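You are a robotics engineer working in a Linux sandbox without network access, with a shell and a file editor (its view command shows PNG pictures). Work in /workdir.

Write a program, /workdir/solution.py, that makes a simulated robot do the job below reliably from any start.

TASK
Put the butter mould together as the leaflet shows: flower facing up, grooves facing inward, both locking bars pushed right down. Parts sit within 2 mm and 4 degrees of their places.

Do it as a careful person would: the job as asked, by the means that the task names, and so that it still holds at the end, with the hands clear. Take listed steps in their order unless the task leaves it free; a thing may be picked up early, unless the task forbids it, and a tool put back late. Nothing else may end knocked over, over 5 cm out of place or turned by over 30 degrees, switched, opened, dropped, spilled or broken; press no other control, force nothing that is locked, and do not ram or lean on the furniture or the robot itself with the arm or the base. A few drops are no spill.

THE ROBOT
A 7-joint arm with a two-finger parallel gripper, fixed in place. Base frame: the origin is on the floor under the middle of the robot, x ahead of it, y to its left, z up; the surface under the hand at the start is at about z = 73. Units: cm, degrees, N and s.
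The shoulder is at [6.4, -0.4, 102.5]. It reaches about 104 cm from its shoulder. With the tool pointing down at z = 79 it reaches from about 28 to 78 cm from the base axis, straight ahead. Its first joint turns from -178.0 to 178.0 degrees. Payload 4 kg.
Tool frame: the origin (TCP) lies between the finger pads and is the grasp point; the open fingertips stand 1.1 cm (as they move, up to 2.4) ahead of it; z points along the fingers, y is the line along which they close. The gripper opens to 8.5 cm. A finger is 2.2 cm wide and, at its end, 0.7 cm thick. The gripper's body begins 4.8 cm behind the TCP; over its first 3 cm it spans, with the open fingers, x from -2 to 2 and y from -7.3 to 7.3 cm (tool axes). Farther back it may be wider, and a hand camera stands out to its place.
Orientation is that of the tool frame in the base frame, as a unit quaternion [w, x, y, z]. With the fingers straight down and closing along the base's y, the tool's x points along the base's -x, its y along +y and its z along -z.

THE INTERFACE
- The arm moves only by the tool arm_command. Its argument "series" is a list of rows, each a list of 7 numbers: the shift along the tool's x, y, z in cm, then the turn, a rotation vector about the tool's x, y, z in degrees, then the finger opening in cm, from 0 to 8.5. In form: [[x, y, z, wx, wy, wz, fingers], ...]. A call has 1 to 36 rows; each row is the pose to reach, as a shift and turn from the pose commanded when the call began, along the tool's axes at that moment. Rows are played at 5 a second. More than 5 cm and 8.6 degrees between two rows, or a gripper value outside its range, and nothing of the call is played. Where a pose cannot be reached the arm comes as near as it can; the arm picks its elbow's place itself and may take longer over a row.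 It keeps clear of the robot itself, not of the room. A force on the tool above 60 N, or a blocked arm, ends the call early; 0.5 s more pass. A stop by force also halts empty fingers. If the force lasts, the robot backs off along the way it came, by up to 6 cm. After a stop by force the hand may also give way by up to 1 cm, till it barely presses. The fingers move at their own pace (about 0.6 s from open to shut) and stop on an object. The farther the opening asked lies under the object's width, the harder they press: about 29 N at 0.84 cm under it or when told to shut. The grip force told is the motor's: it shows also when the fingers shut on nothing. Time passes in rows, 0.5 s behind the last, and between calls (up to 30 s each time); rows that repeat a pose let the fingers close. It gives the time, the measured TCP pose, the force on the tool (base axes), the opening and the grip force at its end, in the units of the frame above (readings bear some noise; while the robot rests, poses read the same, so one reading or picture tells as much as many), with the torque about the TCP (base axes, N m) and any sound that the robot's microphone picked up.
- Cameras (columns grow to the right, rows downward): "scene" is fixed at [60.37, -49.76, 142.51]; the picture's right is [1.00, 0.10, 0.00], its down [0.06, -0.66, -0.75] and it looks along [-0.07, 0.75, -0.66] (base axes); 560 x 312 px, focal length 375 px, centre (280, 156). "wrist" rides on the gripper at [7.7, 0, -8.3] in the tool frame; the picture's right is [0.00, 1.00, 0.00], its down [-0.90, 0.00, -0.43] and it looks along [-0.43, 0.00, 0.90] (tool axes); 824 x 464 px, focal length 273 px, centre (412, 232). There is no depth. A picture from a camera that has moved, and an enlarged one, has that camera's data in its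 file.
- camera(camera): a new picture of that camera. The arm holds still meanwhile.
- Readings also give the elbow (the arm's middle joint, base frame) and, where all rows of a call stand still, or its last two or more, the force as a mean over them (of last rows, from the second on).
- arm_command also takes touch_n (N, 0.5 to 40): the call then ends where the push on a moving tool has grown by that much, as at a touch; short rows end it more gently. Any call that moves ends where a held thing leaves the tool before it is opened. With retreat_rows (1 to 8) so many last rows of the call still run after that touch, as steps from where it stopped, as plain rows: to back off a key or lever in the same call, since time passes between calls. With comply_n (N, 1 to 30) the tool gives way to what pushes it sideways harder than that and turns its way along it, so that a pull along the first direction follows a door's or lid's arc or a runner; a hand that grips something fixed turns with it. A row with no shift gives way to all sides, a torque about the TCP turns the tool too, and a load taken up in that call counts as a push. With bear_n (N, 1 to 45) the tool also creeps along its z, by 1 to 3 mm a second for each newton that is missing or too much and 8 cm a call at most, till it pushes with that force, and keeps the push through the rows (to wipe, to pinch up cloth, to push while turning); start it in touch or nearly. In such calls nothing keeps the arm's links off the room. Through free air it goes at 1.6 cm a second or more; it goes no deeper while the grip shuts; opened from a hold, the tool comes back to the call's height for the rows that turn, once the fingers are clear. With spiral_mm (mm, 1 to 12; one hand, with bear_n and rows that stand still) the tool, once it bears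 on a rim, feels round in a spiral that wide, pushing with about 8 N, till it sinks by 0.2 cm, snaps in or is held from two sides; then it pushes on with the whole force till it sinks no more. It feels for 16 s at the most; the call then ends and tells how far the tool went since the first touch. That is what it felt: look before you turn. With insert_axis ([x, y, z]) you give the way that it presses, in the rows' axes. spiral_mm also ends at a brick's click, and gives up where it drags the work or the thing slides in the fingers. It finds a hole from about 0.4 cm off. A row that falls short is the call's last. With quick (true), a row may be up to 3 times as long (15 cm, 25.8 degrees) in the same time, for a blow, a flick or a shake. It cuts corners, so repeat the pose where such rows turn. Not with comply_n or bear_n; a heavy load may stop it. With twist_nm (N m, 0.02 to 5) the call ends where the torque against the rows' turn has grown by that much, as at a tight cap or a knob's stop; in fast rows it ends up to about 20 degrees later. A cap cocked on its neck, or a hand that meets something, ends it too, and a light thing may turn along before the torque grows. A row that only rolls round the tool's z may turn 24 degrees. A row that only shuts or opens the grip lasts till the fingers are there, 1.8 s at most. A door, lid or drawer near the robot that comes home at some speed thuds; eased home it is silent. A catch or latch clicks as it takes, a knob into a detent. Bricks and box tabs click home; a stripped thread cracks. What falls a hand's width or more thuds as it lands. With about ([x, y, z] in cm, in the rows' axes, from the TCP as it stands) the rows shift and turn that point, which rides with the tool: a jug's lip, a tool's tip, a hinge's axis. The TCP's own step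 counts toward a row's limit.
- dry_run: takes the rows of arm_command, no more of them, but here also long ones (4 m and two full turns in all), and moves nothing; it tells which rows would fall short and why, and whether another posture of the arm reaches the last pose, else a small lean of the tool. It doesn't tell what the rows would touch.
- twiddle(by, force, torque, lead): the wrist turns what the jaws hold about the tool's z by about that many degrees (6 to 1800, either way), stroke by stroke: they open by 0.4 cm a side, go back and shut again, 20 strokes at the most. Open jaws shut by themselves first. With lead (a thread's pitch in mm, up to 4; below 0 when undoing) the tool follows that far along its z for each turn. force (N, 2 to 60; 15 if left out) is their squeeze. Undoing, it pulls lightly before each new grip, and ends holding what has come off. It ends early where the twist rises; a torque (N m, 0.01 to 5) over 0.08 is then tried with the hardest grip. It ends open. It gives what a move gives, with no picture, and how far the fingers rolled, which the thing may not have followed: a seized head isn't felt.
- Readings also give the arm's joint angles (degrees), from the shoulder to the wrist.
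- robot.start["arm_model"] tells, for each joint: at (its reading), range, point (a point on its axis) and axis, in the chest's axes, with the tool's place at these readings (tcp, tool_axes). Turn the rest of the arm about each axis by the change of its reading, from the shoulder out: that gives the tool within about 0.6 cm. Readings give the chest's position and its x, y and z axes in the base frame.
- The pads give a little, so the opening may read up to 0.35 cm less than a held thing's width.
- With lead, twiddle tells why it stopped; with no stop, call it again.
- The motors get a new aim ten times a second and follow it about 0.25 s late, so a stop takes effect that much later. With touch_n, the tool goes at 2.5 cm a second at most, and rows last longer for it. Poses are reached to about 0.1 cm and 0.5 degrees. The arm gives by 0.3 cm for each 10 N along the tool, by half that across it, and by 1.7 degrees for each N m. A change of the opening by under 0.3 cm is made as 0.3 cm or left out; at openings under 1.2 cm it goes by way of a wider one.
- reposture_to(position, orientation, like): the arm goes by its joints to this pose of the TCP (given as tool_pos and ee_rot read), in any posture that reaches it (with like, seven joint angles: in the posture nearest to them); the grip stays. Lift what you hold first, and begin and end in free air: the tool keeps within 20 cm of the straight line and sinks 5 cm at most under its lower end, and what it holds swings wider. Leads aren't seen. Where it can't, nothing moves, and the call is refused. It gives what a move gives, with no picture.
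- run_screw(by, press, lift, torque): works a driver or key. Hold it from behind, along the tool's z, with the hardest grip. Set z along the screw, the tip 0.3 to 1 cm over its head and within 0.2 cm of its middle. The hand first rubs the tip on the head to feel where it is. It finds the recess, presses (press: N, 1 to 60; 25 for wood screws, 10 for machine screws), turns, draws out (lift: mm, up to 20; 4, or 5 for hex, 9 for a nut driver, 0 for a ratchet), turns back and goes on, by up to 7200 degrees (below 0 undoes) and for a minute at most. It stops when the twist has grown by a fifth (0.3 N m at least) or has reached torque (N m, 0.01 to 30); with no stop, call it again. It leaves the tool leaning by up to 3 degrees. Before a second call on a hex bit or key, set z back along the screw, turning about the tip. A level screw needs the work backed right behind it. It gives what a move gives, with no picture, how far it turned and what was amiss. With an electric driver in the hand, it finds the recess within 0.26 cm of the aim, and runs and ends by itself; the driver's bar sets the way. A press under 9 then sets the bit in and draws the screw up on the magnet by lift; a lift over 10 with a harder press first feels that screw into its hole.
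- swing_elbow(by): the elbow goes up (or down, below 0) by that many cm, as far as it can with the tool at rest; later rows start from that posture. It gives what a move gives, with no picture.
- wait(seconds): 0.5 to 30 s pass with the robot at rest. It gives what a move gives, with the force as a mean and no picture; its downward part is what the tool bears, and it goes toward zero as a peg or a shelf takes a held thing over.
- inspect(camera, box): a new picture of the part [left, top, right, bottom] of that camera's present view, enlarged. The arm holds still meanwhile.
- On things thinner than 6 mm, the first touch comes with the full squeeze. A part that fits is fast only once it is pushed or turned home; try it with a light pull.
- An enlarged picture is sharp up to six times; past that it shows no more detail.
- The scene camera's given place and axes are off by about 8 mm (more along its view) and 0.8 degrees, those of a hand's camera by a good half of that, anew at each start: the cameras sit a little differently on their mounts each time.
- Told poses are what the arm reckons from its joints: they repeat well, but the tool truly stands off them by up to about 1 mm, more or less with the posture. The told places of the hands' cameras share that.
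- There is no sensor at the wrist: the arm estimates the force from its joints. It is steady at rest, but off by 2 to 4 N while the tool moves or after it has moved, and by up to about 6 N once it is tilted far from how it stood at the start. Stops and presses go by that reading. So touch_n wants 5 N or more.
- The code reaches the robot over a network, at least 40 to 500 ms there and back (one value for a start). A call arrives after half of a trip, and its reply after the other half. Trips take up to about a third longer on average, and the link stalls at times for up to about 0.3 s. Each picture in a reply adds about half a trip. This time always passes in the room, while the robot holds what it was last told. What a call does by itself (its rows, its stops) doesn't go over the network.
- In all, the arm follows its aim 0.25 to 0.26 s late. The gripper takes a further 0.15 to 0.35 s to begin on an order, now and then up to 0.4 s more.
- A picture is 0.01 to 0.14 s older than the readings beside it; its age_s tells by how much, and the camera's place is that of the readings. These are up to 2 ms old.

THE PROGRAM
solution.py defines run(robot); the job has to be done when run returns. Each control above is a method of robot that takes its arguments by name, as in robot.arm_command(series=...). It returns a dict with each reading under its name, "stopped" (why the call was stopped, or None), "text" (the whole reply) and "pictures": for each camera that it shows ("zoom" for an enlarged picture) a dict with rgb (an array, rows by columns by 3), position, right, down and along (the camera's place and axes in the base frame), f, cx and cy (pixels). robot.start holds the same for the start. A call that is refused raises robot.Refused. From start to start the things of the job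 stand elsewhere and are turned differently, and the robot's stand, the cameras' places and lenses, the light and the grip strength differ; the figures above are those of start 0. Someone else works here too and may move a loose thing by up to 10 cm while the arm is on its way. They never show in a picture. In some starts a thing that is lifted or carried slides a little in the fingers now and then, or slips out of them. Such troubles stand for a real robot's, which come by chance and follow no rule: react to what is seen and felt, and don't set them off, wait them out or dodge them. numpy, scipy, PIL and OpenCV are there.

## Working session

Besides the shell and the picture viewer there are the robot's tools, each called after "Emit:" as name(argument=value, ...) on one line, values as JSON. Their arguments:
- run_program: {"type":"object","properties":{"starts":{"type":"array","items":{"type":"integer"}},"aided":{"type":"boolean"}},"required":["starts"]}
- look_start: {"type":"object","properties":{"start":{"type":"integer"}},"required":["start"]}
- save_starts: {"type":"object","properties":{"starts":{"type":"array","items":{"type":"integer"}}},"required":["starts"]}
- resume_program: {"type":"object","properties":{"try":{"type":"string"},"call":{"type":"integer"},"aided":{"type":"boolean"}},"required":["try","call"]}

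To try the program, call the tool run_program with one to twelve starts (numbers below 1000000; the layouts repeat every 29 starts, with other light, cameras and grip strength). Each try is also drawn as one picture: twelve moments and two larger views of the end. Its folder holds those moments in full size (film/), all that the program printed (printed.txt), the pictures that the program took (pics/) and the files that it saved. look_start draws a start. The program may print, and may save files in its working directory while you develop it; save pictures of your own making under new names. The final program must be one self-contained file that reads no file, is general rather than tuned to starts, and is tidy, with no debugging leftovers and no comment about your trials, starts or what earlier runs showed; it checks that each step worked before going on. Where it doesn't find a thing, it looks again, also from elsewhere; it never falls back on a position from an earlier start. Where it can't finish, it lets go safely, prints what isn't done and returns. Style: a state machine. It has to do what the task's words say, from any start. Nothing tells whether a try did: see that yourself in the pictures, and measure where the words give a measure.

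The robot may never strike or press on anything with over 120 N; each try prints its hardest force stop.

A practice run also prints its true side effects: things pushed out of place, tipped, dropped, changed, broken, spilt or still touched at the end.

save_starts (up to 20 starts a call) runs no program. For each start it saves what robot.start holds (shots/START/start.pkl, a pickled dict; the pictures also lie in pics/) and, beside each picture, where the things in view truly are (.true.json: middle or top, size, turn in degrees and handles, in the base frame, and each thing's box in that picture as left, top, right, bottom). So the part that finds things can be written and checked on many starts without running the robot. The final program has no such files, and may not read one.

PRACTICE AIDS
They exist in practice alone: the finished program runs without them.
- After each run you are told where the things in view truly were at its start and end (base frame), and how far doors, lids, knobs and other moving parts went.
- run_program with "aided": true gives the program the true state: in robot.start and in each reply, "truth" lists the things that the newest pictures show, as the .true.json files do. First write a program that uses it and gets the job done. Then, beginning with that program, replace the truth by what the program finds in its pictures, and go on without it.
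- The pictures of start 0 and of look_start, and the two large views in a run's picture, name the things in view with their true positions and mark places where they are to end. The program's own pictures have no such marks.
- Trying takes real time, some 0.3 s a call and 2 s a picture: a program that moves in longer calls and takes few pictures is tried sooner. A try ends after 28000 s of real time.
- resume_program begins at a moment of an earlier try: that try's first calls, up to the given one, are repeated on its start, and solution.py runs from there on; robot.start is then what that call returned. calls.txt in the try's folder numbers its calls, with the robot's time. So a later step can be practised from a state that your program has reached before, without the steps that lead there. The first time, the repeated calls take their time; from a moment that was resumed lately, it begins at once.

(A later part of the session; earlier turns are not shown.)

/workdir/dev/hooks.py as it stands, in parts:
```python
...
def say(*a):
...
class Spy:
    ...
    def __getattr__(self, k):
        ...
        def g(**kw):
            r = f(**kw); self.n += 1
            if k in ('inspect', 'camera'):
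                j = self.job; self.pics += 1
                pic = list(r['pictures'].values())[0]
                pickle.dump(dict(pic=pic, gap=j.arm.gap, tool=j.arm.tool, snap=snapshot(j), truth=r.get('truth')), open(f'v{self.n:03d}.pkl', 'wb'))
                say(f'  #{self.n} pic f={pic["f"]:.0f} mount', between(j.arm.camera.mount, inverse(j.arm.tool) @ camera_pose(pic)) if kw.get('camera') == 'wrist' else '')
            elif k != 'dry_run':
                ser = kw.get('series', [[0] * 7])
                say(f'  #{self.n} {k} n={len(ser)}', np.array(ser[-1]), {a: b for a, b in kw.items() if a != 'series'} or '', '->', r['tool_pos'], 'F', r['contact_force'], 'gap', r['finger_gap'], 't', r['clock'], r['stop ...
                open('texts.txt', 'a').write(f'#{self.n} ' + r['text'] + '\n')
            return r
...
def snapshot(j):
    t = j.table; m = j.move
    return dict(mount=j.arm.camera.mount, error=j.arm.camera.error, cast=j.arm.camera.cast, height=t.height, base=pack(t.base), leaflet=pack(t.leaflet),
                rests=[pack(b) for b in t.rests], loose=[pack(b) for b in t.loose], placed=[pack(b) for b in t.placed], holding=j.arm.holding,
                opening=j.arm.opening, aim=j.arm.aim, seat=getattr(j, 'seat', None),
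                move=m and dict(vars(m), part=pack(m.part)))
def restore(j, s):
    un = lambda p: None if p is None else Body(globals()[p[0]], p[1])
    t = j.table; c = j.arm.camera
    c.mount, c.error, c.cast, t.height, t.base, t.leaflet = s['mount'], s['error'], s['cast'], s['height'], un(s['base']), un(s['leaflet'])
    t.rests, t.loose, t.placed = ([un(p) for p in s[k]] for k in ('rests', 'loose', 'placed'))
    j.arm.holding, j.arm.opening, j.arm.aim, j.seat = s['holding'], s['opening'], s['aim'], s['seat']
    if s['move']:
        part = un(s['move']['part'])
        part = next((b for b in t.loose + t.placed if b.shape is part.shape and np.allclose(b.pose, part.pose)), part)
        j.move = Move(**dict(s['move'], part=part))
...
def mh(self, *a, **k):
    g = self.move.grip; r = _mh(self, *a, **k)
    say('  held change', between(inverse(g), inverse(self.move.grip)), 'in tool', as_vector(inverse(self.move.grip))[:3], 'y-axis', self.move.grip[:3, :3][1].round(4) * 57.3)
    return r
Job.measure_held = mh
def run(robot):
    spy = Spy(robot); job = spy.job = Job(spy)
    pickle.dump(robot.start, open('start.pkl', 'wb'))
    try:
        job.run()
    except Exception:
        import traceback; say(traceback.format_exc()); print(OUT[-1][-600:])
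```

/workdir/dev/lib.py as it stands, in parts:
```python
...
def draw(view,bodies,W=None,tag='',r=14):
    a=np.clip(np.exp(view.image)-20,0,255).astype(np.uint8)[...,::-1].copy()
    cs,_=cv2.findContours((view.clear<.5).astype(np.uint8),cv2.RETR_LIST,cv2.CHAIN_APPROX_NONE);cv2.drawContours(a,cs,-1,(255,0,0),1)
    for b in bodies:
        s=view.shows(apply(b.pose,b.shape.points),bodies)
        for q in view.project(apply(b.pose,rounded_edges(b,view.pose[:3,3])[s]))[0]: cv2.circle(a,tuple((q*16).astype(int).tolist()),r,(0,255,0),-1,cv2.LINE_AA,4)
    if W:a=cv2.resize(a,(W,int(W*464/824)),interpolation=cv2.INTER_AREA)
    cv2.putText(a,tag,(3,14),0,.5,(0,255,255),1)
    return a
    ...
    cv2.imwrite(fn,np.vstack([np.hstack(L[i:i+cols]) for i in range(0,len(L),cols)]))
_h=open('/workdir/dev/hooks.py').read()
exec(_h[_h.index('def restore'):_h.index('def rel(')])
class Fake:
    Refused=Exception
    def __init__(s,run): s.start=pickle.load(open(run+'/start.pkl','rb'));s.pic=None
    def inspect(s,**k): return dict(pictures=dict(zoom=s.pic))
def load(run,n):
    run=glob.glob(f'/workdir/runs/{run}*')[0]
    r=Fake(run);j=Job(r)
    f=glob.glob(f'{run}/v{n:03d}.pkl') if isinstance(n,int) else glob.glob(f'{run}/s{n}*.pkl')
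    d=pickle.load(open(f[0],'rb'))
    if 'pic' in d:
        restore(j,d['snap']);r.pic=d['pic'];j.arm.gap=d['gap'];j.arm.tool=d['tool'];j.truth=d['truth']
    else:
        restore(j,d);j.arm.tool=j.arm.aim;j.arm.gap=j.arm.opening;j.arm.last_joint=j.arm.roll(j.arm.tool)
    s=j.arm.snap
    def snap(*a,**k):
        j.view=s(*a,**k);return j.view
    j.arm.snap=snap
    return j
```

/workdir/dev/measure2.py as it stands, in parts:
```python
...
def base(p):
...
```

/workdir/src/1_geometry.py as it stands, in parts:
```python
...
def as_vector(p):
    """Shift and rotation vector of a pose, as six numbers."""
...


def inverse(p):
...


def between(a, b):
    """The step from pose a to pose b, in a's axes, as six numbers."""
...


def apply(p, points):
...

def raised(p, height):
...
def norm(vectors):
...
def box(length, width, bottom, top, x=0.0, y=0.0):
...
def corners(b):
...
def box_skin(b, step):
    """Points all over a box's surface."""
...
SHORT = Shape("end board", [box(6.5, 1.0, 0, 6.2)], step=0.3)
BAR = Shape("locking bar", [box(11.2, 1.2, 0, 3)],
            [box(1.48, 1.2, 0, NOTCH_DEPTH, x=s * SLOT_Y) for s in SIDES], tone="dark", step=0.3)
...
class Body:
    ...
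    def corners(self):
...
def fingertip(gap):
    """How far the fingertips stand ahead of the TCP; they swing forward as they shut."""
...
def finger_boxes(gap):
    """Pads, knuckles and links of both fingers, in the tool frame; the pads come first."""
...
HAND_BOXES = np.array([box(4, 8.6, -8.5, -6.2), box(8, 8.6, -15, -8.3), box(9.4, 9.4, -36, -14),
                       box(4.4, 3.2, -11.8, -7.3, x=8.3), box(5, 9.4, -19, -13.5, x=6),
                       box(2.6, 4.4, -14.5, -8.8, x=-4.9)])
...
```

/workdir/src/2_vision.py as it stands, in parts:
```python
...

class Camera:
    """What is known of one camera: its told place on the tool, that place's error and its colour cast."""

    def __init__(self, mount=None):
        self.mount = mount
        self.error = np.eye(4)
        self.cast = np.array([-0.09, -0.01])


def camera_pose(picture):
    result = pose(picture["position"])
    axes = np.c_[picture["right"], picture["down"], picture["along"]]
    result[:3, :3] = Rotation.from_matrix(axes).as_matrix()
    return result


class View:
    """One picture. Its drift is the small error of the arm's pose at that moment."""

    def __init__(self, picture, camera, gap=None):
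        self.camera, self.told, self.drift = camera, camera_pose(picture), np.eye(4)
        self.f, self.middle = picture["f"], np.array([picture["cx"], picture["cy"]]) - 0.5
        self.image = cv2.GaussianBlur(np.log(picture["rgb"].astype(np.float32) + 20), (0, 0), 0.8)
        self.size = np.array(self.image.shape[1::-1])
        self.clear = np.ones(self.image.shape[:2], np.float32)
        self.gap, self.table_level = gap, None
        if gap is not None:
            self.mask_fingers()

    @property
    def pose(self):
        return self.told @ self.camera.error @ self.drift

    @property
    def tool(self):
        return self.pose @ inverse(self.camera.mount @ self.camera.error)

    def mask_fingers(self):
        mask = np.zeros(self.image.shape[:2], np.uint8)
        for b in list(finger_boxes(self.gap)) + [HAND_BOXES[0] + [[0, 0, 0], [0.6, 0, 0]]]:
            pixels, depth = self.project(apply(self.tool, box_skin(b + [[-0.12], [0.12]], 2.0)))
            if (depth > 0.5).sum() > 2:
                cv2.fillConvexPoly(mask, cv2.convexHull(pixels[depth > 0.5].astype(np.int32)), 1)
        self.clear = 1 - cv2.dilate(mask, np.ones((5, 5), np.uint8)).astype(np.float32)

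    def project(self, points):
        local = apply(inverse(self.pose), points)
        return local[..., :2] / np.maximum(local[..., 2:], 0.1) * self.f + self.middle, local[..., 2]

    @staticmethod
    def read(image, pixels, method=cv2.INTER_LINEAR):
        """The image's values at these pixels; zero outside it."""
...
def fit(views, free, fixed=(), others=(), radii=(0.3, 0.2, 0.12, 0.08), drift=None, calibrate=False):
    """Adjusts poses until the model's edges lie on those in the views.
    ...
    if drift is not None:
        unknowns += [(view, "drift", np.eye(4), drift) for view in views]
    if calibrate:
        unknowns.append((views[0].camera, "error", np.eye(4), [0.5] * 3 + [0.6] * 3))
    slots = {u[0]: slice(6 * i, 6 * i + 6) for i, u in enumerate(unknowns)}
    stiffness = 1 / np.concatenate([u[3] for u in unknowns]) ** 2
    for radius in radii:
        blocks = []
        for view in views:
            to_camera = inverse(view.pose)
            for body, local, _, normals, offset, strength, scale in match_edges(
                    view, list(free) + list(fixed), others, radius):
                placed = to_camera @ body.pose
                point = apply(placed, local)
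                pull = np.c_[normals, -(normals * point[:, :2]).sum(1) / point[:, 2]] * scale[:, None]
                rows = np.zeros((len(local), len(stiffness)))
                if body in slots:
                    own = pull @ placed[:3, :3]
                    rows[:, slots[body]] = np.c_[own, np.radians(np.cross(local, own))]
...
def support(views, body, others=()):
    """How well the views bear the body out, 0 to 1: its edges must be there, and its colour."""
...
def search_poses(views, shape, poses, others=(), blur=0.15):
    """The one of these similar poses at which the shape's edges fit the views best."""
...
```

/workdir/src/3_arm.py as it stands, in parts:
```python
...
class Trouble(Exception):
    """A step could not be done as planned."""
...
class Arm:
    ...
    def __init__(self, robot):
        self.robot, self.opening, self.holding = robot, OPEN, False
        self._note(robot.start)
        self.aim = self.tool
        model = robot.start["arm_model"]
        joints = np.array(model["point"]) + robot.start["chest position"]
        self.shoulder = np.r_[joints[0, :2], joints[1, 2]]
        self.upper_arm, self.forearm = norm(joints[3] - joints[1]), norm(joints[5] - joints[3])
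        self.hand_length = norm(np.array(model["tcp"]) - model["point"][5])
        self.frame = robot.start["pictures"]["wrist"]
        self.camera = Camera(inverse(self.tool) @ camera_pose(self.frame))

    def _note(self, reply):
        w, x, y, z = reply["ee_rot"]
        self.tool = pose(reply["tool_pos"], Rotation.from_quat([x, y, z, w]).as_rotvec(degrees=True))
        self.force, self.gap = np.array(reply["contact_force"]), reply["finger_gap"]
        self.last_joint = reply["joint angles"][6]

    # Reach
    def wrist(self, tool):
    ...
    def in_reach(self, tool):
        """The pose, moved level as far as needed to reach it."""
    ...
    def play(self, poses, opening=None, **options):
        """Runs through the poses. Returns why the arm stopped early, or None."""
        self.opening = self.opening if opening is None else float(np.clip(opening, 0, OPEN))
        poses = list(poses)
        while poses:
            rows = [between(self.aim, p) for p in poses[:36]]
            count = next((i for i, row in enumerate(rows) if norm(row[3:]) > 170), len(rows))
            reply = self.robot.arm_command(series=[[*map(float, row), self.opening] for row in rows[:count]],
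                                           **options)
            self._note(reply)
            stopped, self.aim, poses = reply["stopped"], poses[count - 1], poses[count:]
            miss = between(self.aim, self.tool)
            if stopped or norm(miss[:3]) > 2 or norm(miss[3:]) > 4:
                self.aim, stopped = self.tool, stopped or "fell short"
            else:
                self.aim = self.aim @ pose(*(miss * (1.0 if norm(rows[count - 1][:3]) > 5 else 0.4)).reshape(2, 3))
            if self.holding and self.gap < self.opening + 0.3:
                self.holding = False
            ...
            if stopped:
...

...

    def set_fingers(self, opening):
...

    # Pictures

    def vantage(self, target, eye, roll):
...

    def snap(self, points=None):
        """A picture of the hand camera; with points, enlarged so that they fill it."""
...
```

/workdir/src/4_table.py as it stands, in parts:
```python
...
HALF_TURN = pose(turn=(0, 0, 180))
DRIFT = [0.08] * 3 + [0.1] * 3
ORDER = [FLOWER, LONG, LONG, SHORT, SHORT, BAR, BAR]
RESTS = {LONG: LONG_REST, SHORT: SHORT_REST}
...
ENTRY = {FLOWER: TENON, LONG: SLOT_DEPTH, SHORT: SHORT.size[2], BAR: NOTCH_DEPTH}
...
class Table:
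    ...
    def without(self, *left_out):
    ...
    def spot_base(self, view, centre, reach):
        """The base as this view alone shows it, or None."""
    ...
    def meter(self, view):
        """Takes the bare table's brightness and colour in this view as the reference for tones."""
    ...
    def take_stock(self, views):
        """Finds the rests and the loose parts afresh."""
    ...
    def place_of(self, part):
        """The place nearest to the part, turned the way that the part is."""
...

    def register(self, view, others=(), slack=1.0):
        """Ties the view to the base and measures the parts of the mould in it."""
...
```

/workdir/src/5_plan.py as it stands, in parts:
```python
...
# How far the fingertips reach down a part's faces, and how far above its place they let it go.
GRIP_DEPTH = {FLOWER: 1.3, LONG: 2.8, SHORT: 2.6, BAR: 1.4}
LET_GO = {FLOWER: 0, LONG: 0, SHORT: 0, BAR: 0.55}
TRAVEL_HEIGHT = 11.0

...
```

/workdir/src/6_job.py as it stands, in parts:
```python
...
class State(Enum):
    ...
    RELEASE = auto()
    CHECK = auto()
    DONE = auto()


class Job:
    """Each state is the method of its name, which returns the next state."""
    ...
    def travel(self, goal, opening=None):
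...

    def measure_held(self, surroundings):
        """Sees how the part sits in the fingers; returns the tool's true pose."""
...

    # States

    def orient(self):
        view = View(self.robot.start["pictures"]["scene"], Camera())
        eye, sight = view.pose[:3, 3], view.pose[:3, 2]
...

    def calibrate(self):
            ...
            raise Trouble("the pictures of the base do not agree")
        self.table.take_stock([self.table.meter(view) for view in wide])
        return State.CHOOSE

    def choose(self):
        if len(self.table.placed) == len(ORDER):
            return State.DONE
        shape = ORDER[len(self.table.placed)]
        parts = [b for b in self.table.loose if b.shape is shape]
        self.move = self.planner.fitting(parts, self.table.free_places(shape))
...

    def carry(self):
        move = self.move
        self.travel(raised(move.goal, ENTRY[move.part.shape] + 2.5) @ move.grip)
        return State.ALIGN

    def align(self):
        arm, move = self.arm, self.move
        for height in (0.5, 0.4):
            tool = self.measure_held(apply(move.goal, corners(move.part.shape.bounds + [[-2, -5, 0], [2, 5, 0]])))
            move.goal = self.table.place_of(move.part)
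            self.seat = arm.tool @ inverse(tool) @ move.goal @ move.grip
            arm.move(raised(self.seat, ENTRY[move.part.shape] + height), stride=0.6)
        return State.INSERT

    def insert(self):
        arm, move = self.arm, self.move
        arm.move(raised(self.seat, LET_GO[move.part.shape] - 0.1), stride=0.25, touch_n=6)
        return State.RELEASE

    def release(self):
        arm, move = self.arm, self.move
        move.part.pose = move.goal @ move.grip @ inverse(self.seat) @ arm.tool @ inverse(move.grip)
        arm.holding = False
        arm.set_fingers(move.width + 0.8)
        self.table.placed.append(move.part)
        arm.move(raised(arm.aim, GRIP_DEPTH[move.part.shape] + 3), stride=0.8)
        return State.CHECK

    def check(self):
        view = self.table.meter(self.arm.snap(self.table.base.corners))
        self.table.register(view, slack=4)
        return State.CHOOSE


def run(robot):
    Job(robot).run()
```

```bash
cd /workdir; python - <<'E'
s=open('src/2_vision.py').read()
a=s.index('class Camera:');b=s.index('    def project(self, points):')
s=s[:a]+'''def camera_pose(picture):
    result = pose(picture["position"])
    axes = np.c_[picture["right"], picture["down"], picture["along"]]
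    result[:3, :3] = Rotation.from_matrix(axes).as_matrix()
    return result


class Camera:
    """One camera: its told place on what carries it, the error of that place, and its colour cast."""

    def __init__(self, name, picture, carrier=np.eye(4)):
        self.name, self.picture = name, picture
        self.mount, self.error = inverse(carrier) @ camera_pose(picture), np.eye(4)
        self.cast = np.array([-0.09, -0.01])

    def window(self, points, carrier):
        """The part of the picture that shows these points; without points, all of it."""
        size = np.array(self.picture["rgb"].shape[1::-1])
        if points is None:
            return [0, 0, *size.tolist()]
        local = apply(inverse(carrier @ self.mount @ self.error), points)
        pixels = local[:, :2] / np.maximum(local[:, 2:], 1) * self.picture["f"]
        pixels += [self.picture["cx"], self.picture["cy"]]
        low = np.clip(pixels.min(0) - size / 80, 0, size - size / 6)
        high = np.clip(pixels.max(0) + size / 80, low + size / 6, size)
        return [int(v) for v in (*low, *high)]


class View:
    """One picture. Its drift is the small error of the camera's pose at that moment."""

    def __init__(self, picture, camera):
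        self.camera, self.told, self.drift = camera, camera_pose(picture), np.eye(4)
        self.f, self.middle = picture["f"], np.array([picture["cx"], picture["cy"]]) - 0.5
        self.image = cv2.GaussianBlur(np.log(picture["rgb"].astype(np.float32) + 20), (0, 0), 0.8)
        self.size = np.array(self.image.shape[1::-1])
        self.clear = np.ones(self.image.shape[:2], np.float32)
        self.table_level = None

    @property
    def pose(self):
        return self.told @ self.camera.error @ self.drift

    @property
    def tool(self):
        """The tool's true pose when the hand camera took this view."""
        return self.pose @ inverse(self.camera.mount @ self.camera.error)

    def mask(self, pieces):
        """Leaves out what these convex pieces of the robot cover; each is given by points."""
        mask = np.zeros(self.image.shape[:2], np.uint8)
        for points in pieces:
            pixels, depth = self.project(points)
            if (depth > 0.5).sum() > 2:
                cv2.fillConvexPoly(mask, cv2.convexHull(pixels[depth > 0.5].astype(np.int32)), 1)
        self.clear = 1 - cv2.dilate(mask, np.ones((5, 5), np.uint8)).astype(np.float32)

    def mask_fingers(self, gap):
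        boxes = [*finger_boxes(gap), HAND_BOXES[0] + [[0, 0, 0], [0.6, 0, 0]]]
        self.mask(apply(self.tool, box_skin(b + [[-0.12], [0.12]], 2.0)) for b in boxes)

'''+s[b:]
open('src/2_vision.py','w').write(s)

s=open('src/3_arm.py').read()
s=s.replace('''        self.frame = robot.start["pictures"]["wrist"]
        self.camera = Camera(inverse(self.tool) @ camera_pose(self.frame))
''','''        self.camera = Camera("wrist", robot.start["pictures"]["wrist"], self.tool)
        self.scene = Camera("scene", robot.start["pictures"]["scene"])
''')
s=s.replace('''        self.force, self.gap = np.array(reply["contact_force"]), reply["finger_gap"]
        self.last_joint = reply["joint angles"][6]
''','''        self.force, self.gap = np.array(reply["contact_force"]), reply["finger_gap"]
        self.last_joint, self.told_elbow = reply["joint angles"][6], np.array(reply["elbow"])
''')
a=s.index('    def snap(self')
s=s[:a]+'''    def _view(self, camera, points, carrier):
        reply = self.robot.inspect(camera=camera.name, box=camera.window(points, carrier))
        return View(reply["pictures"]["zoom"], camera)

    def snap(self, points=None):
        """A view of the hand camera; with points, enlarged so that they fill it."""
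        view = self._view(self.camera, points, self.tool)
        view.mask_fingers(self.gap)
        return view

    def snap_scene(self, points=None):
        """The same for the fixed camera."""
        view = self._view(self.scene, points, np.eye(4))
        ball = 6.5 * np.array([p / norm(p) for p in box_skin(box(2, 2, -1, 1), 1.0)])
        joints = [self.shoulder, self.told_elbow, self.wrist(self.tool)]
        view.mask([apply(self.tool, corners(b)) for b in (*finger_boxes(self.gap), *HAND_BOXES)]
                  + [np.r_[a + ball, b + ball] for a, b in zip(joints, joints[1:])])
        return view
'''
s=s.replace('''    # Pictures
''','''    def true_up(self, target):
        """Gives the tool the target's turn. Small turns come out rough, so it goes by way of a larger one."""
        for _ in range(5):
            if norm(between(target, self.tool)[3:]) < 0.26:
                break
            self.play([target @ pose(turn=(0.6, 0.6, 0.6))] * 2 + [target] * 3)

    def unturned(self, target, point):
        """The pose that puts this point of the tool frame where the target has it, without any turn."""
        result = self.aim.copy()
        result[:3, 3] = apply(target, point) - self.tool[:3, :3] @ point
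        return result

    # Pictures
''')
open('src/3_arm.py','w').write(s)

s=open('src/4_table.py').read()
s=s.replace('''        for view in views:
            view.mask_fingers()
''','')
s=s.replace("DRIFT = [0.08] * 3 + [0.1] * 3\n","DRIFT = {\"wrist\": [0.08] * 3 + [0.1] * 3, \"scene\": [0.15] * 3 + [0.1] * 3}\n")
a=s.index('    def register(')
s=s[:a]+'''    def register(self, views, others=(), slack=1.0):
        """Ties the views to the base and measures the parts of the mould in them."""
        play = {b: slack * np.array([0.05, 0.03, 0.02, 0.15, 0.05, 0.1]) for b in self.placed}
        others = [self.leaflet, *self.rests, *self.loose, *others]
        fit(views, play, [self.base], others, radii=(0.25, 0.15, 0.1, 0.06, 0.05), drift=[0.1] * 6)
'''
s=s.replace("DRIFT = {\"wrist\": [0.08] * 3 + [0.1] * 3, \"scene\": [0.15] * 3 + [0.1] * 3}\n","")
open('src/4_table.py','w').write(s)
s=open('src/5_plan.py').read()
s=s.replace('TRAVEL_HEIGHT = 11.0','TRAVEL_HEIGHT = 12.5').replace('LONG: 2.8, SHORT: 2.6, BAR: 1.4','LONG: 3.0, SHORT: 3.0, BAR: 1.5').replace('BAR: 0.55','BAR: 0.62')
open('src/5_plan.py','w').write(s)

s=open('src/6_job.py').read()
a=s.index('    def measure_held');b=s.index('    # States')
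s=s[:a]+'''    def measure_held(self):
        """Sees how the part sits in the fingers. Returns the error of the tool's reading, as a pose."""
        arm, table, move = self.arm, self.table, self.move
        part = move.part
        part.pose = arm.tool @ inverse(move.grip)
        around = apply(move.goal, corners(part.shape.bounds + [[-2, -5, 0], [2, 5, 0]]))
        views = [arm.snap(np.r_[part.corners, around]), arm.snap_scene(np.r_[part.corners, table.base.corners])]
        self.views = views
        table.register(views, [part])
        tool = views[0].tool
        pads = pose((0, 0, fingertip(move.width) - 1.2))
        slides = itertools.product(np.arange(-1.2, 1.21, 0.15), np.arange(-0.6, 2.2, 0.15), np.arange(-12, 12.1, 1.5))
        poses = [tool @ pads @ pose((x, 0, z), (0, pitch, 0)) @ inverse(move.grip @ pads) for x, z, pitch in slides]
        poses.insert(len(poses) // 2, tool @ inverse(move.grip))
        part.pose = search_poses(views, part.shape, poses, table.bodies, blur=0.08)
        fit(views, {part: [0.3, 0.08, 0.3, 0.3, 3, 0.4]}, others=table.bodies, radii=(0.15, 0.1, 0.07, 0.05, 0.05))
        move.grip = inverse(part.pose) @ tool
        return arm.tool @ inverse(tool)

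'''+s[b:]
s=s.replace('View(self.robot.start["pictures"]["scene"], Camera())','View(self.arm.scene.picture, self.arm.scene)')
s=s.replace('''        self.table.take_stock([self.table.meter(view) for view in wide])
''','''        self.table.take_stock([self.table.meter(view) for view in wide])
        overview = View(self.arm.scene.picture, self.arm.scene)
        seen = self.table.spot_base(overview, self.table.base.centre, 5)
        seen.pose = seen.pose if seen.pose[:3, 0] @ base[:3, 0] > 0 else seen.pose @ HALF_TURN
        self.arm.scene.error = inverse(overview.told) @ self.table.base.pose @ inverse(seen.pose) @ overview.told
        fit([overview], {}, self.table.without(self.table.leaflet), [self.table.leaflet],
            radii=(0.4, 0.3, 0.2, 0.2), calibrate=True)
''')
a=s.index('    def carry(');b=s.index('def run(robot)')
s=s[:a]+'''    def carry(self):
        move = self.move
        self.travel(self.arm.in_reach(raised(move.goal, ENTRY[move.part.shape] + 3.2) @ move.grip))
        self.misses = 0
        return State.ALIGN

    def align(self):
        arm, move = self.arm, self.move
        for _ in range(4):
            misreading = self.measure_held()
            move.goal = self.table.place_of(move.part)
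            self.seat = misreading @ move.goal @ move.grip
            hover = raised(self.seat, ENTRY[move.part.shape] + 0.6)
            step = between(arm.tool, hover)
            if norm(step[:3]) < 0.4 and norm(step[3:]) < 1.2:
                break
            arm.move(raised(hover, max(arm.tool[2, 3] - hover[2, 3], 0)), hover, stride=0.6)
        arm.true_up(hover)
        return State.INSERT

    def insert(self):
        arm, move = self.arm, self.move
        shape = move.part.shape
        seat = arm.unturned(self.seat, inverse(move.grip)[:3, 3])
        arm.move(raised(seat, ENTRY[shape] + 0.3), raised(seat, LET_GO[shape] - 0.1), stride=0.25, touch_n=6)
        height = arm.tool[2, 3] - seat[2, 3]
        if LET_GO[shape] + 0.2 < height < ENTRY[shape] - 0.3:
            arm.move(raised(seat, LET_GO[shape] - 0.1), stride=0.25, touch_n=12)
            height = arm.tool[2, 3] - seat[2, 3]
        if height < LET_GO[shape] + 0.2:
            return State.RELEASE
        self.misses += 1
        if self.misses > 4:
            raise Trouble("it does not go in")
        arm.move(raised(seat, ENTRY[shape] + 0.7), stride=0.5)
        return State.ALIGN

    def release(self):
        arm, move = self.arm, self.move
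        move.part.pose = move.goal @ move.grip @ inverse(self.seat) @ arm.tool @ inverse(move.grip)
        arm.holding = False
        arm.set_fingers(move.width + 0.8)
        self.table.placed.append(move.part)
        arm.move(raised(arm.aim, GRIP_DEPTH[move.part.shape] + 3), stride=0.8)
        return State.PRESS if move.part.shape is BAR else State.CHECK

    def press(self):
        arm, part = self.arm, self.move.part
        place = self.table.place_of(part)
        home = place @ pose((0, 0, part.shape.bounds[1, 2])) @ inverse(place) @ pose(place[:3, 3])
        home[:3, :3] = arm.aim[:3, :3]
        home = home @ pose((0, 0, -fingertip(0)))
        arm.play([arm.aim] * 5, 0)
        arm.move(raised(home, 1.5), raised(home, -1), stride=0.25, touch_n=20)
        arm.move(raised(home, 4), stride=0.8)
        part.pose = place
        return State.CHECK

    def check(self):
        self.views = [self.arm.snap(self.table.base.corners), self.arm.snap_scene(np.concatenate([b.corners for b in self.table.placed + [self.table.base]]))]
        self.table.register(self.views, slack=4)
        return State.CHOOSE


'''+s[b:]
s=s.replace("    CHECK = auto()\n","    PRESS = auto()\n    CHECK = auto()\n")
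open('src/6_job.py','w').write(s)

s=open('dev/hooks.py').read()
s=s.replace("tool=j.arm.tool, snap","tool=j.arm.tool, elbow=j.arm.told_elbow, snap")
s=s.replace("say(f'  #{self.n} pic f={pic[\"f\"]:.0f} mount', between(j.arm.camera.mount, inverse(j.arm.tool) @ camera_pose(pic)) if kw.get('camera') == 'wrist' else '')","say(f'  #{self.n} pic', kw['camera'], round(pic['f']))")
s=s.replace("dict(mount=j.arm.camera.mount,","dict(serror=j.arm.scene.error, mount=j.arm.camera.mount,")
s=s.replace("    t = j.table; c = j.arm.camera\n","    t = j.table; c = j.arm.camera; j.arm.scene.error = s['serror']\n")
s=s.replace("'y-axis', self.move.grip[:3, :3][1].round(4) * 57.3)","'y-axis', self.move.grip[:3, :3][1].round(4) * 57.3, 'sup', [round(support([v], self.move.part, self.table.bodies), 2) for v in self.views], 'drifts', *[as_vector(v.drift) for v in self.views])")
s=s.replace("r['stopped'] or ''","(r['stopped'] or '')[:60]")
open('dev/hooks.py','w').write(s)

s=open('dev/lib.py').read()
s=s.replace("s.pic=None\n    def inspect(s,**k): return dict(pictures=dict(zoom=s.pic))","s.run=run;s.n=0\n    def inspect(s,**k):\n        d=pickle.load(open(f'{s.run}/v{s.n:03d}.pkl','rb'));s.n+=1;s.job.arm.gap=d['gap'];s.job.arm.tool=d['tool'];s.job.arm.told_elbow=d['elbow']\n        return dict(pictures=dict(zoom=d['pic']))")
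s=s.replace("r=Fake(run);j=Job(r)","r=Fake(run);j=r.job=Job(r)").replace("r.pic=d['pic'];","r.n=n;")
s=s.replace("    if W:a=cv2.resize","    W=W or 824\n    if W:a=cv2.resize")
open('dev/lib.py','w').write(s)
E
dev/build.sh dev/hooks.py
```

```text
(no output)
```

Emit:
run_program(starts=[14], aided=true)

```text
start 14: the program ran to its end; ended at 278 s after 145 calls; force stops 0; side effects: none; picture: runs/012_start14/film.png
truly, at the start (base frame, cm): carved flower block middle [46.8, 34.5, 74.1], turned -42.0 degrees; long grooved board middle [31.2, 58.5, 77.4], turned -150.0 degrees; short end board middle [63.1, 24.1, 76.9], turned -47.0 degrees; dark locking bar middle [39.5, 42.2, 74.5], turned -7.0 degrees; long grooved board middle [34.2, 53.3, 77.4], turned 30.0 degrees; short end board middle [67.2, 19.7, 76.9], turned -47.0 degrees; dark locking bar middle [54.0, 27.9, 74.5], turned 118.0 degrees; slotted side rest middle [32.7, 55.9, 74.2], turned -60.0 degrees
truly, at the end (base frame, cm): carved flower block middle [54.1, 45.6, 75.7], turned -45.0 degrees; long grooved board middle [56.6, 48.1, 77.8], turned 135.0 degrees; short end board middle [50.3, 49.5, 78.3], turned -45.0 degrees; dark locking bar middle [59.3, 40.4, 80.9], turned -45.0 degrees; long grooved board middle [51.6, 43.1, 77.8], turned -45.0 degrees; short end board middle [58.0, 41.8, 78.3], turned -45.0 degrees; dark locking bar middle [48.9, 50.8, 80.9], turned 135.0 degrees; leaflet middle [70.4, 57.1, 86.3], turned -43.0 degrees; slotted end rest middle [65.1, 21.9, 74.2], turned -47.0 degrees; slotted side rest middle [32.6, 55.9, 74.2], turned -60.0 degrees; silver cone disc middle [83.1, 11.3, 76.0], turned -45.0 degrees; gold cone disc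 middle [89.2, 17.4, 76.0], turned -45.0 degrees; gold cone disc middle [76.9, 5.1, 76.0], turned -45.0 degrees
```

```bash
cd /workdir; grep -v 'pic \|^GRASP\|^CARRY\|^RELEASE' runs/012_start14/trace.txt | sed -n '/^CHOOSE/,$p' | grep -v 'n=6 \[0. ' | sed 's/arm_command //; s/  */ /g' | cut -c1-200 | awk '/^INSERT|^PRESS/{p=1} /^CHECK|^ALIGN/{p=0} /^ #/{if(!p)next} {print}'
```

```text
CHOOSE 
 grip [ -0. -0. 2.92 -0. -0. 180. ] open 7.5 goal [ -0. 0. 1.6 -0. 0. 180. ] rolls -83 -88
APPROACH flower block
ALIGN flower block
 held change [-0.01 -0.05 0.02 0.08 0.16 0.1 ] in tool [-0.04 -0.07 2.97] y-axis [-0.16 57.3 0.26] sup [0.95, 0.96] drifts [-0. -0.01 0.03 0.02 -0.03 0.02] [-0.02 0.02 0.02 0.03 0.01 0.11]
 held change [-0.02 0.01 0.01 0.05 0.09 0.05] in tool [-0.02 -0.06 2.95] y-axis [-0.11 57.3 0.21] sup [0.99, 0.98] drifts [-0. -0.02 0.04 0.01 0.01 0. ] [-0.01 0.02 0.03 0.02 0.01 0.1 ]
 off seat [ 0.05 -0.01 1.23 -0.19 -0.06 -0.02]
INSERT flower block
 #28 n=8 [ 0.02 0.01 1.31 -0. 0. -0. 4.3 ] {'touch_n': 6} -> [54.16, 45.52, 77.62] F [-0.9, -1.1, 2.8] gap 5.5 t 59.1 
 off seat [ 0.01 -0.01 0.01 -0.04 -0.12 -0.02]
 #30 n=8 [-0.01 -0.01 -4.3 -0. 0. 0. 6.3 ] -> [54.16, 45.46, 81.85] F [2.5, -0.7, -1.5] gap 6.36 t 63.7 
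CHECK flower block
 flower block [-0.01 -0.02 0.01 -0.05 -0.11 -0.11]
CHOOSE flower block
 grip [ 0. 0. 6.65 -0. 0. 0. ] open 3.4 goal [-0. -3.5 1.2 0. 0. 0. ] rolls -32 -88
APPROACH long board
ALIGN long board
 held change [ 0.06 0.02 -0.65 -0.17 -0.71 0.28] in tool [ 0.05 -0.06 7.29] y-axis [ 0.18 -57.3 0.11] sup [0.96, 0.95] drifts [ 0.02 -0.03 0.01 0.01 -0.01 0.01] [-0.01 0.01 0.03 0.02 0.01 0.1 ]
 held change [-0.02 -0.02 -0.01 -0.03 0.12 0.17] in tool [ 0.03 -0.03 7.3 ] y-axis [ 0.01 -57.3 0.14] sup [0.96, 0.96] drifts [-0.01 -0.04 0.02 0.01 -0.01 0.02] [-0.01 0.01 0.05 0.02 0.01 0.08]
 off seat [ 0. 0. 1.61 -0.13 -0.11 -0.04]
INSERT long board
 #47 n=10 [ 0.02 -0. 1.71 -0. 0. 0. 0.2 ] {'touch_n': 6} -> [51.72, 43.04, 81.61] F [0.0, -2.0, 2.5] gap 1.4 t 93.0 
 off seat [ 0.01 0.01 0.03 -0.19 -0.26 -0.04]
 #49 n=10 [-0.1 -0.02 -6. -0. 0. 0. 2.2 ] -> [51.7, 42.97, 87.47] F [0.2, -0.7, -1.0] gap 2.18 t 97.9 
CHECK long board
 flower block [-0.02 -0.01 0.04 -0.12 -0.07 -0.07]
 long board [ 0.03 0.01 0.04 -0.17 -0.19 -0.01]
CHOOSE long board
 grip [ -0. -0. 6.65 -0. -0. 180. ] open 3.4 goal [ 0. 3.5 1.2 -0. 0. 180. ] rolls -36 -89
APPROACH long board
ALIGN long board
 held change [-0.06 -0.04 -0.2 -0.16 0.35 -0.07] in tool [ 0.07 -0.03 6.91] y-axis [-0.05 57.3 -0.07] sup [0.93, 0.97] drifts [-0.03 -0.01 -0.06 0.03 0.01 -0.02] [-0.03 0.03 0.04 0.04 0.03 0.08]
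 held change [ 0.05 0.01 -0.05 0.04 -0.31 0.04] in tool [ 0.02 -0.02 6.96] y-axis [-0.01 57.3 -0.12] sup [0.95, 0.99] drifts [-0.02 -0. -0.08 0.06 0.03 -0.02] [-0.01 0.02 0.05 0.03 0.01 0.07]
 off seat [-0.01 -0.04 1.62 -0.15 -0. -0.15]
INSERT long board
 #66 n=10 [ 0. 0.03 1.71 -0. 0. -0. 0.2 ] {'touch_n': 6} -> [56.59, 48.02, 81.2] F [2.7, -3.9, 2.8] gap 1.4 t 127.8 
 off seat [ 0.01 0.01 0.04 -0.15 -0. -0.1 ]
 #68 n=10 [-0.02 -0.04 -6. -0. 0. 0. 2.2 ] -> [56.62, 48.08, 87.03] F [-1.3, -1.0, -0.3] gap 2.18 t 132.6 
CHECK long board
 flower block [ 0.02 -0.05 -0.05 -0.06 -0.09 -0.01]
 long board [ 0. 0.01 0.08 -0.08 -0.04 -0.05]
 long board [ 0.02 -0.02 0.05 -0.02 0.05 0. ]
CHOOSE long board
 grip [ 0. 0. 5.65 -0. 0. 0. ] open 3.0 goal [-5.47 0.02 2.2 0. -0. 90.21] rolls 20 -3
APPROACH end board
ALIGN end board
 held change [ 0.01 0.03 -0.73 -0.09 1.22 -0.19] in tool [-0.02 -0.07 6.41] y-axis [ 0.34 -57.3 -0.14] sup [1.0, 1.0] drifts [-0. 0.04 0.01 -0.05 -0. -0.06] [-0.01 0.02 0.1 0.02 0.01 0.08]
 held change [ 0.01 0.01 0. -0.01 -0.28 -0.18] in tool [-0.01 -0.08 6.41] y-axis [ 0.53 -57.3 -0.13] sup [0.91, 0.96] drifts [ 0.01 0.02 0.04 -0.06 -0.01 -0.03] [-0.02 0.02 0.1 0.03 0.02 0.07]
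 off seat [ 0.04 0.01 6.8 0. -0.04 -0.23]
INSERT end board
 #82 n=31 [-0.16 0.01 6.89 0. -0. -0. 0. ] {'touch_n': 6} -> [50.28, 49.42, 81.72] F [-0.2, -1.4, 2.7] gap 1.01 t 160.5 
 off seat [ 0.06 -0.05 0.07 -0.04 -0.14 -0.23]
 #84 n=10 [ 0.12 0.01 -6. 0. -0. 0. 1.8 ] -> [50.23, 49.39, 87.57] F [0.6, -1.8, -0.6] gap 1.76 t 165.5 
CHECK end board
 flower block [-0.02 -0.03 -0.01 -0.13 -0.04 0.2 ]
 long board [ 0.02 -0. 0.05 -0.33 -0.03 0.05]
 long board [-0.01 -0.03 0.04 0.1 0.03 0.01]
 end board [ 0.06 -0.02 0.05 0.04 -0.1 0.07]
CHOOSE end board
 grip [ 0. 0. 5.65 -0. 0. 0. ] open 3.0 goal [ 5.47 0.05 2.2 0. -0. 90.05] rolls 24 6
APPROACH end board
ALIGN end board
 held change [ 0.06 0.05 -0.57 0.11 -0.17 -0.39] in tool [ 0.06 -0.1 6.25] y-axis [ 0.48 -57.3 -0.31] sup [1.0, 0.83] drifts [-0.02 0. 0.03 -0.1 0.04 -0.02] [-0.01 0.04 0.14 0.03 0.01 0.06]
 held change [ 0.02 -0. -0.01 -0.16 -0.21 -0.26] in tool [ 0.08 -0.09 6.26] y-axis [ 0.74 -57.29 -0.15] sup [1.0, 0.92] drifts [ 0. 0.04 0.03 -0.07 -0. -0.03] [-0.01 0.03 0.13 0.03 0.01 0.06]
 off seat [-0. 0.05 6.8 -0.1 -0.06 0.07]
INSERT end board
 #99 n=31 [ 0.03 -0. 6.9 0. 0. -0. 0. ] {'touch_n': 6} -> [57.96, 41.73, 81.57] F [-0.8, -1.9, 2.8] gap 1.01 t 194.3 
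 off seat [-0. 0.02 0.09 -0.14 -0.17 0.07]
 #101 n=10 [-0.01 0.02 -6. 0. 0. 0. 1.8 ] -> [57.98, 41.72, 87.4] F [1.3, -0.3, -0.1] gap 1.76 t 199.2 
CHECK end board
 flower block [ 0.01 0.01 0.02 -0.08 -0.02 0.08]
 long board [ 0.02 -0.03 0.07 -0.31 -0. 0. ]
 long board [-0. -0.03 0.06 -0.1 0.08 -0.05]
 end board [ 0.07 -0.01 0.08 0.38 -0.08 -0.1 ]
 end board [-0. -0.02 0.07 -0.1 -0.16 0.17]
CHOOSE end board
 grip [ 0. 0. 4.4 -0. 0. 0. ] open 3.2 goal [-7.38 0.01 6.4 0. -0. 90.25] rolls -3 -5
APPROACH locking bar
ALIGN locking bar
 held change [-0.28 0.05 0.11 0.04 -0.08 0.24] in tool [-0.3 -0.04 4.27] y-axis [ -0.07 -57.3 0.07] sup [0.95, 0.99] drifts [ 0.02 0.02 0. -0.03 -0.07 0.02] [-0.02 0.02 0.1 0.03 0.02 0.08]
 held change [ 0.02 0.01 -0.02 -0.06 -0.14 -0.23] in tool [-0.28 -0.04 4.29] y-axis [ 0.16 -57.3 0.13] sup [0.92, 0.97] drifts [ 0.03 0.04 0.01 -0.02 -0.04 0.01] [-0.01 0. 0.08 0.02 0.02 0.09]
 off seat [0.01 0.03 1.6 0.19 0.08 0.08]
INSERT locking bar
 #117 n=8 [ 0.01 0.02 1.08 -0. 0. 0. 0. ] {'touch_n': 6} -> [49.15, 51.06, 84.15] F [1.9, -0.9, 0.4] gap 1.21 t 224.4 
 off seat [-0.01 -0.02 0.48 0.19 0.08 0.08]
 #119 n=8 [-0.04 -0.02 -4.5 -0. 0. 0. 2. ] -> [49.16, 51.11, 88.73] F [0.0, -0.3, -1.5] gap 1.99 t 229.0 
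PRESS locking bar
 #120 n=5 [0. 0. 0. 0. 0. 0. 0.] -> [49.16, 51.11, 88.72] F [0.0, -0.3, -1.6] gap 0.0 t 231.1 
 #121 n=22 [-0.4 0.15 4.84 0. 0.03 0. 0. ] {'touch_n': 20} -> [48.98, 50.75, 84.78] F [-0.8, -2.4, 13.6] gap 0.0 t 236.1 
 #122 n=8 [-0.05 -0.03 -4.63 -0.03 -0.13 0.06 0. ] -> [48.91, 50.64, 88.48] F [0.6, -1.3, -2.0] gap 0.0 t 238.4 
CHECK locking bar
 flower block [-0.07 -0. 0.03 -0.07 0.03 -0.02]
 long board [ 0.04 -0.03 0.08 -0.34 -0.03 -0.05]
 long board [-0.01 -0.03 0.07 -0.08 0.01 -0.06]
 end board [ 0.04 -0. 0.07 0.18 -0.07 0.09]
 end board [ 0.04 -0.02 0.08 -0.21 -0.02 0.37]
 locking bar [-0.01 0.02 0.03 0.39 0.14 0.1 ]
CHOOSE locking bar
 grip [ 0. 0. 4.4 -0. 0. 0. ] open 3.2 goal [ 7.41 0.01 6.4 0. -0. 90.23] rolls 32 8
APPROACH locking bar
ALIGN locking bar
 held change [-0.01 0.08 0.09 -0.18 0.97 -0.23] in tool [ 0.03 -0.05 4.31] y-axis [ 0.09 -57.3 0.46] sup [0.97, 0.95] drifts [ 0. 0.04 -0. -0.06 0.01 0.01] [0.01 0.01 0.11 0.02 0. 0.08]
 held change [ 0.03 0. -0.04 -0.09 -0.62 -0.1 ] in tool [ 0.06 -0.05 4.35] y-axis [ 0.18 -57.29 0.55] sup [0.94, 0.88] drifts [ 0.01 0.03 -0.03 -0.04 -0. -0.02] [ 0.01 0.03 0.1 0.03 -0. 0.08]
 off seat [-0.01 -0.04 1.61 -0.09 0.04 -0.13]
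INSERT locking bar
 #138 n=8 [-0. -0.01 1.09 -0. -0. 0. 0. ] {'touch_n': 6} -> [59.28, 40.31, 84.22] F [0.1, -0.7, -1.2] gap 1.21 t 263.7 
 off seat [-0.01 0.05 0.48 -0.09 0.04 -0.13]
 #140 n=8 [ 0.03 -0.04 -4.5 -0. -0. -0. 2. ] -> [59.31, 40.3, 88.76] F [1.0, 0.3, -1.0] gap 1.99 t 268.3 
PRESS locking bar
 #141 n=5 [0. 0. 0. 0. 0. 0. 0.] -> [59.31, 40.29, 88.76] F [0.9, 0.3, -0.9] gap 0.0 t 270.4 
 #142 n=22 [-0.07 0.13 4.87 0. 0. -0.01 0. ] {'touch_n': 20} -> [59.4, 40.25, 84.81] F [-2.1, -3.9, 12.0] gap 0.0 t 275.5 
 #143 n=8 [-0. -0.04 -4.63 0.02 -0.04 -0.01 0. ] -> [59.33, 40.18, 88.48] F [1.2, -1.3, -2.9] gap 0.0 t 277.8 
CHECK locking bar
 flower block [ 0.01 0.01 0.04 -0.1 0.05 -0.13]
 long board [ 0.02 -0.03 0.1 -0.22 -0.04 -0.01]
 long board [-0. -0.02 0.07 -0.09 0.04 -0.02]
 end board [ 0.05 0.03 0.1 0.65 0.02 -0.15]
 end board [ 0.05 -0.03 0.11 -0.12 -0. -0.04]
 locking bar [0.02 0.03 0.07 0.83 0.18 0.2 ]
 locking bar [-0.01 0.03 0.08 0.27 0.15 -0.06]
CHOOSE locking bar
 grip [-0.08 -0.09 4.35 0.55 -0.26 0.19] open 3.2 goal [ 7.39 0.01 6.4 0. -0. 90.2 ] rolls 9 9
```

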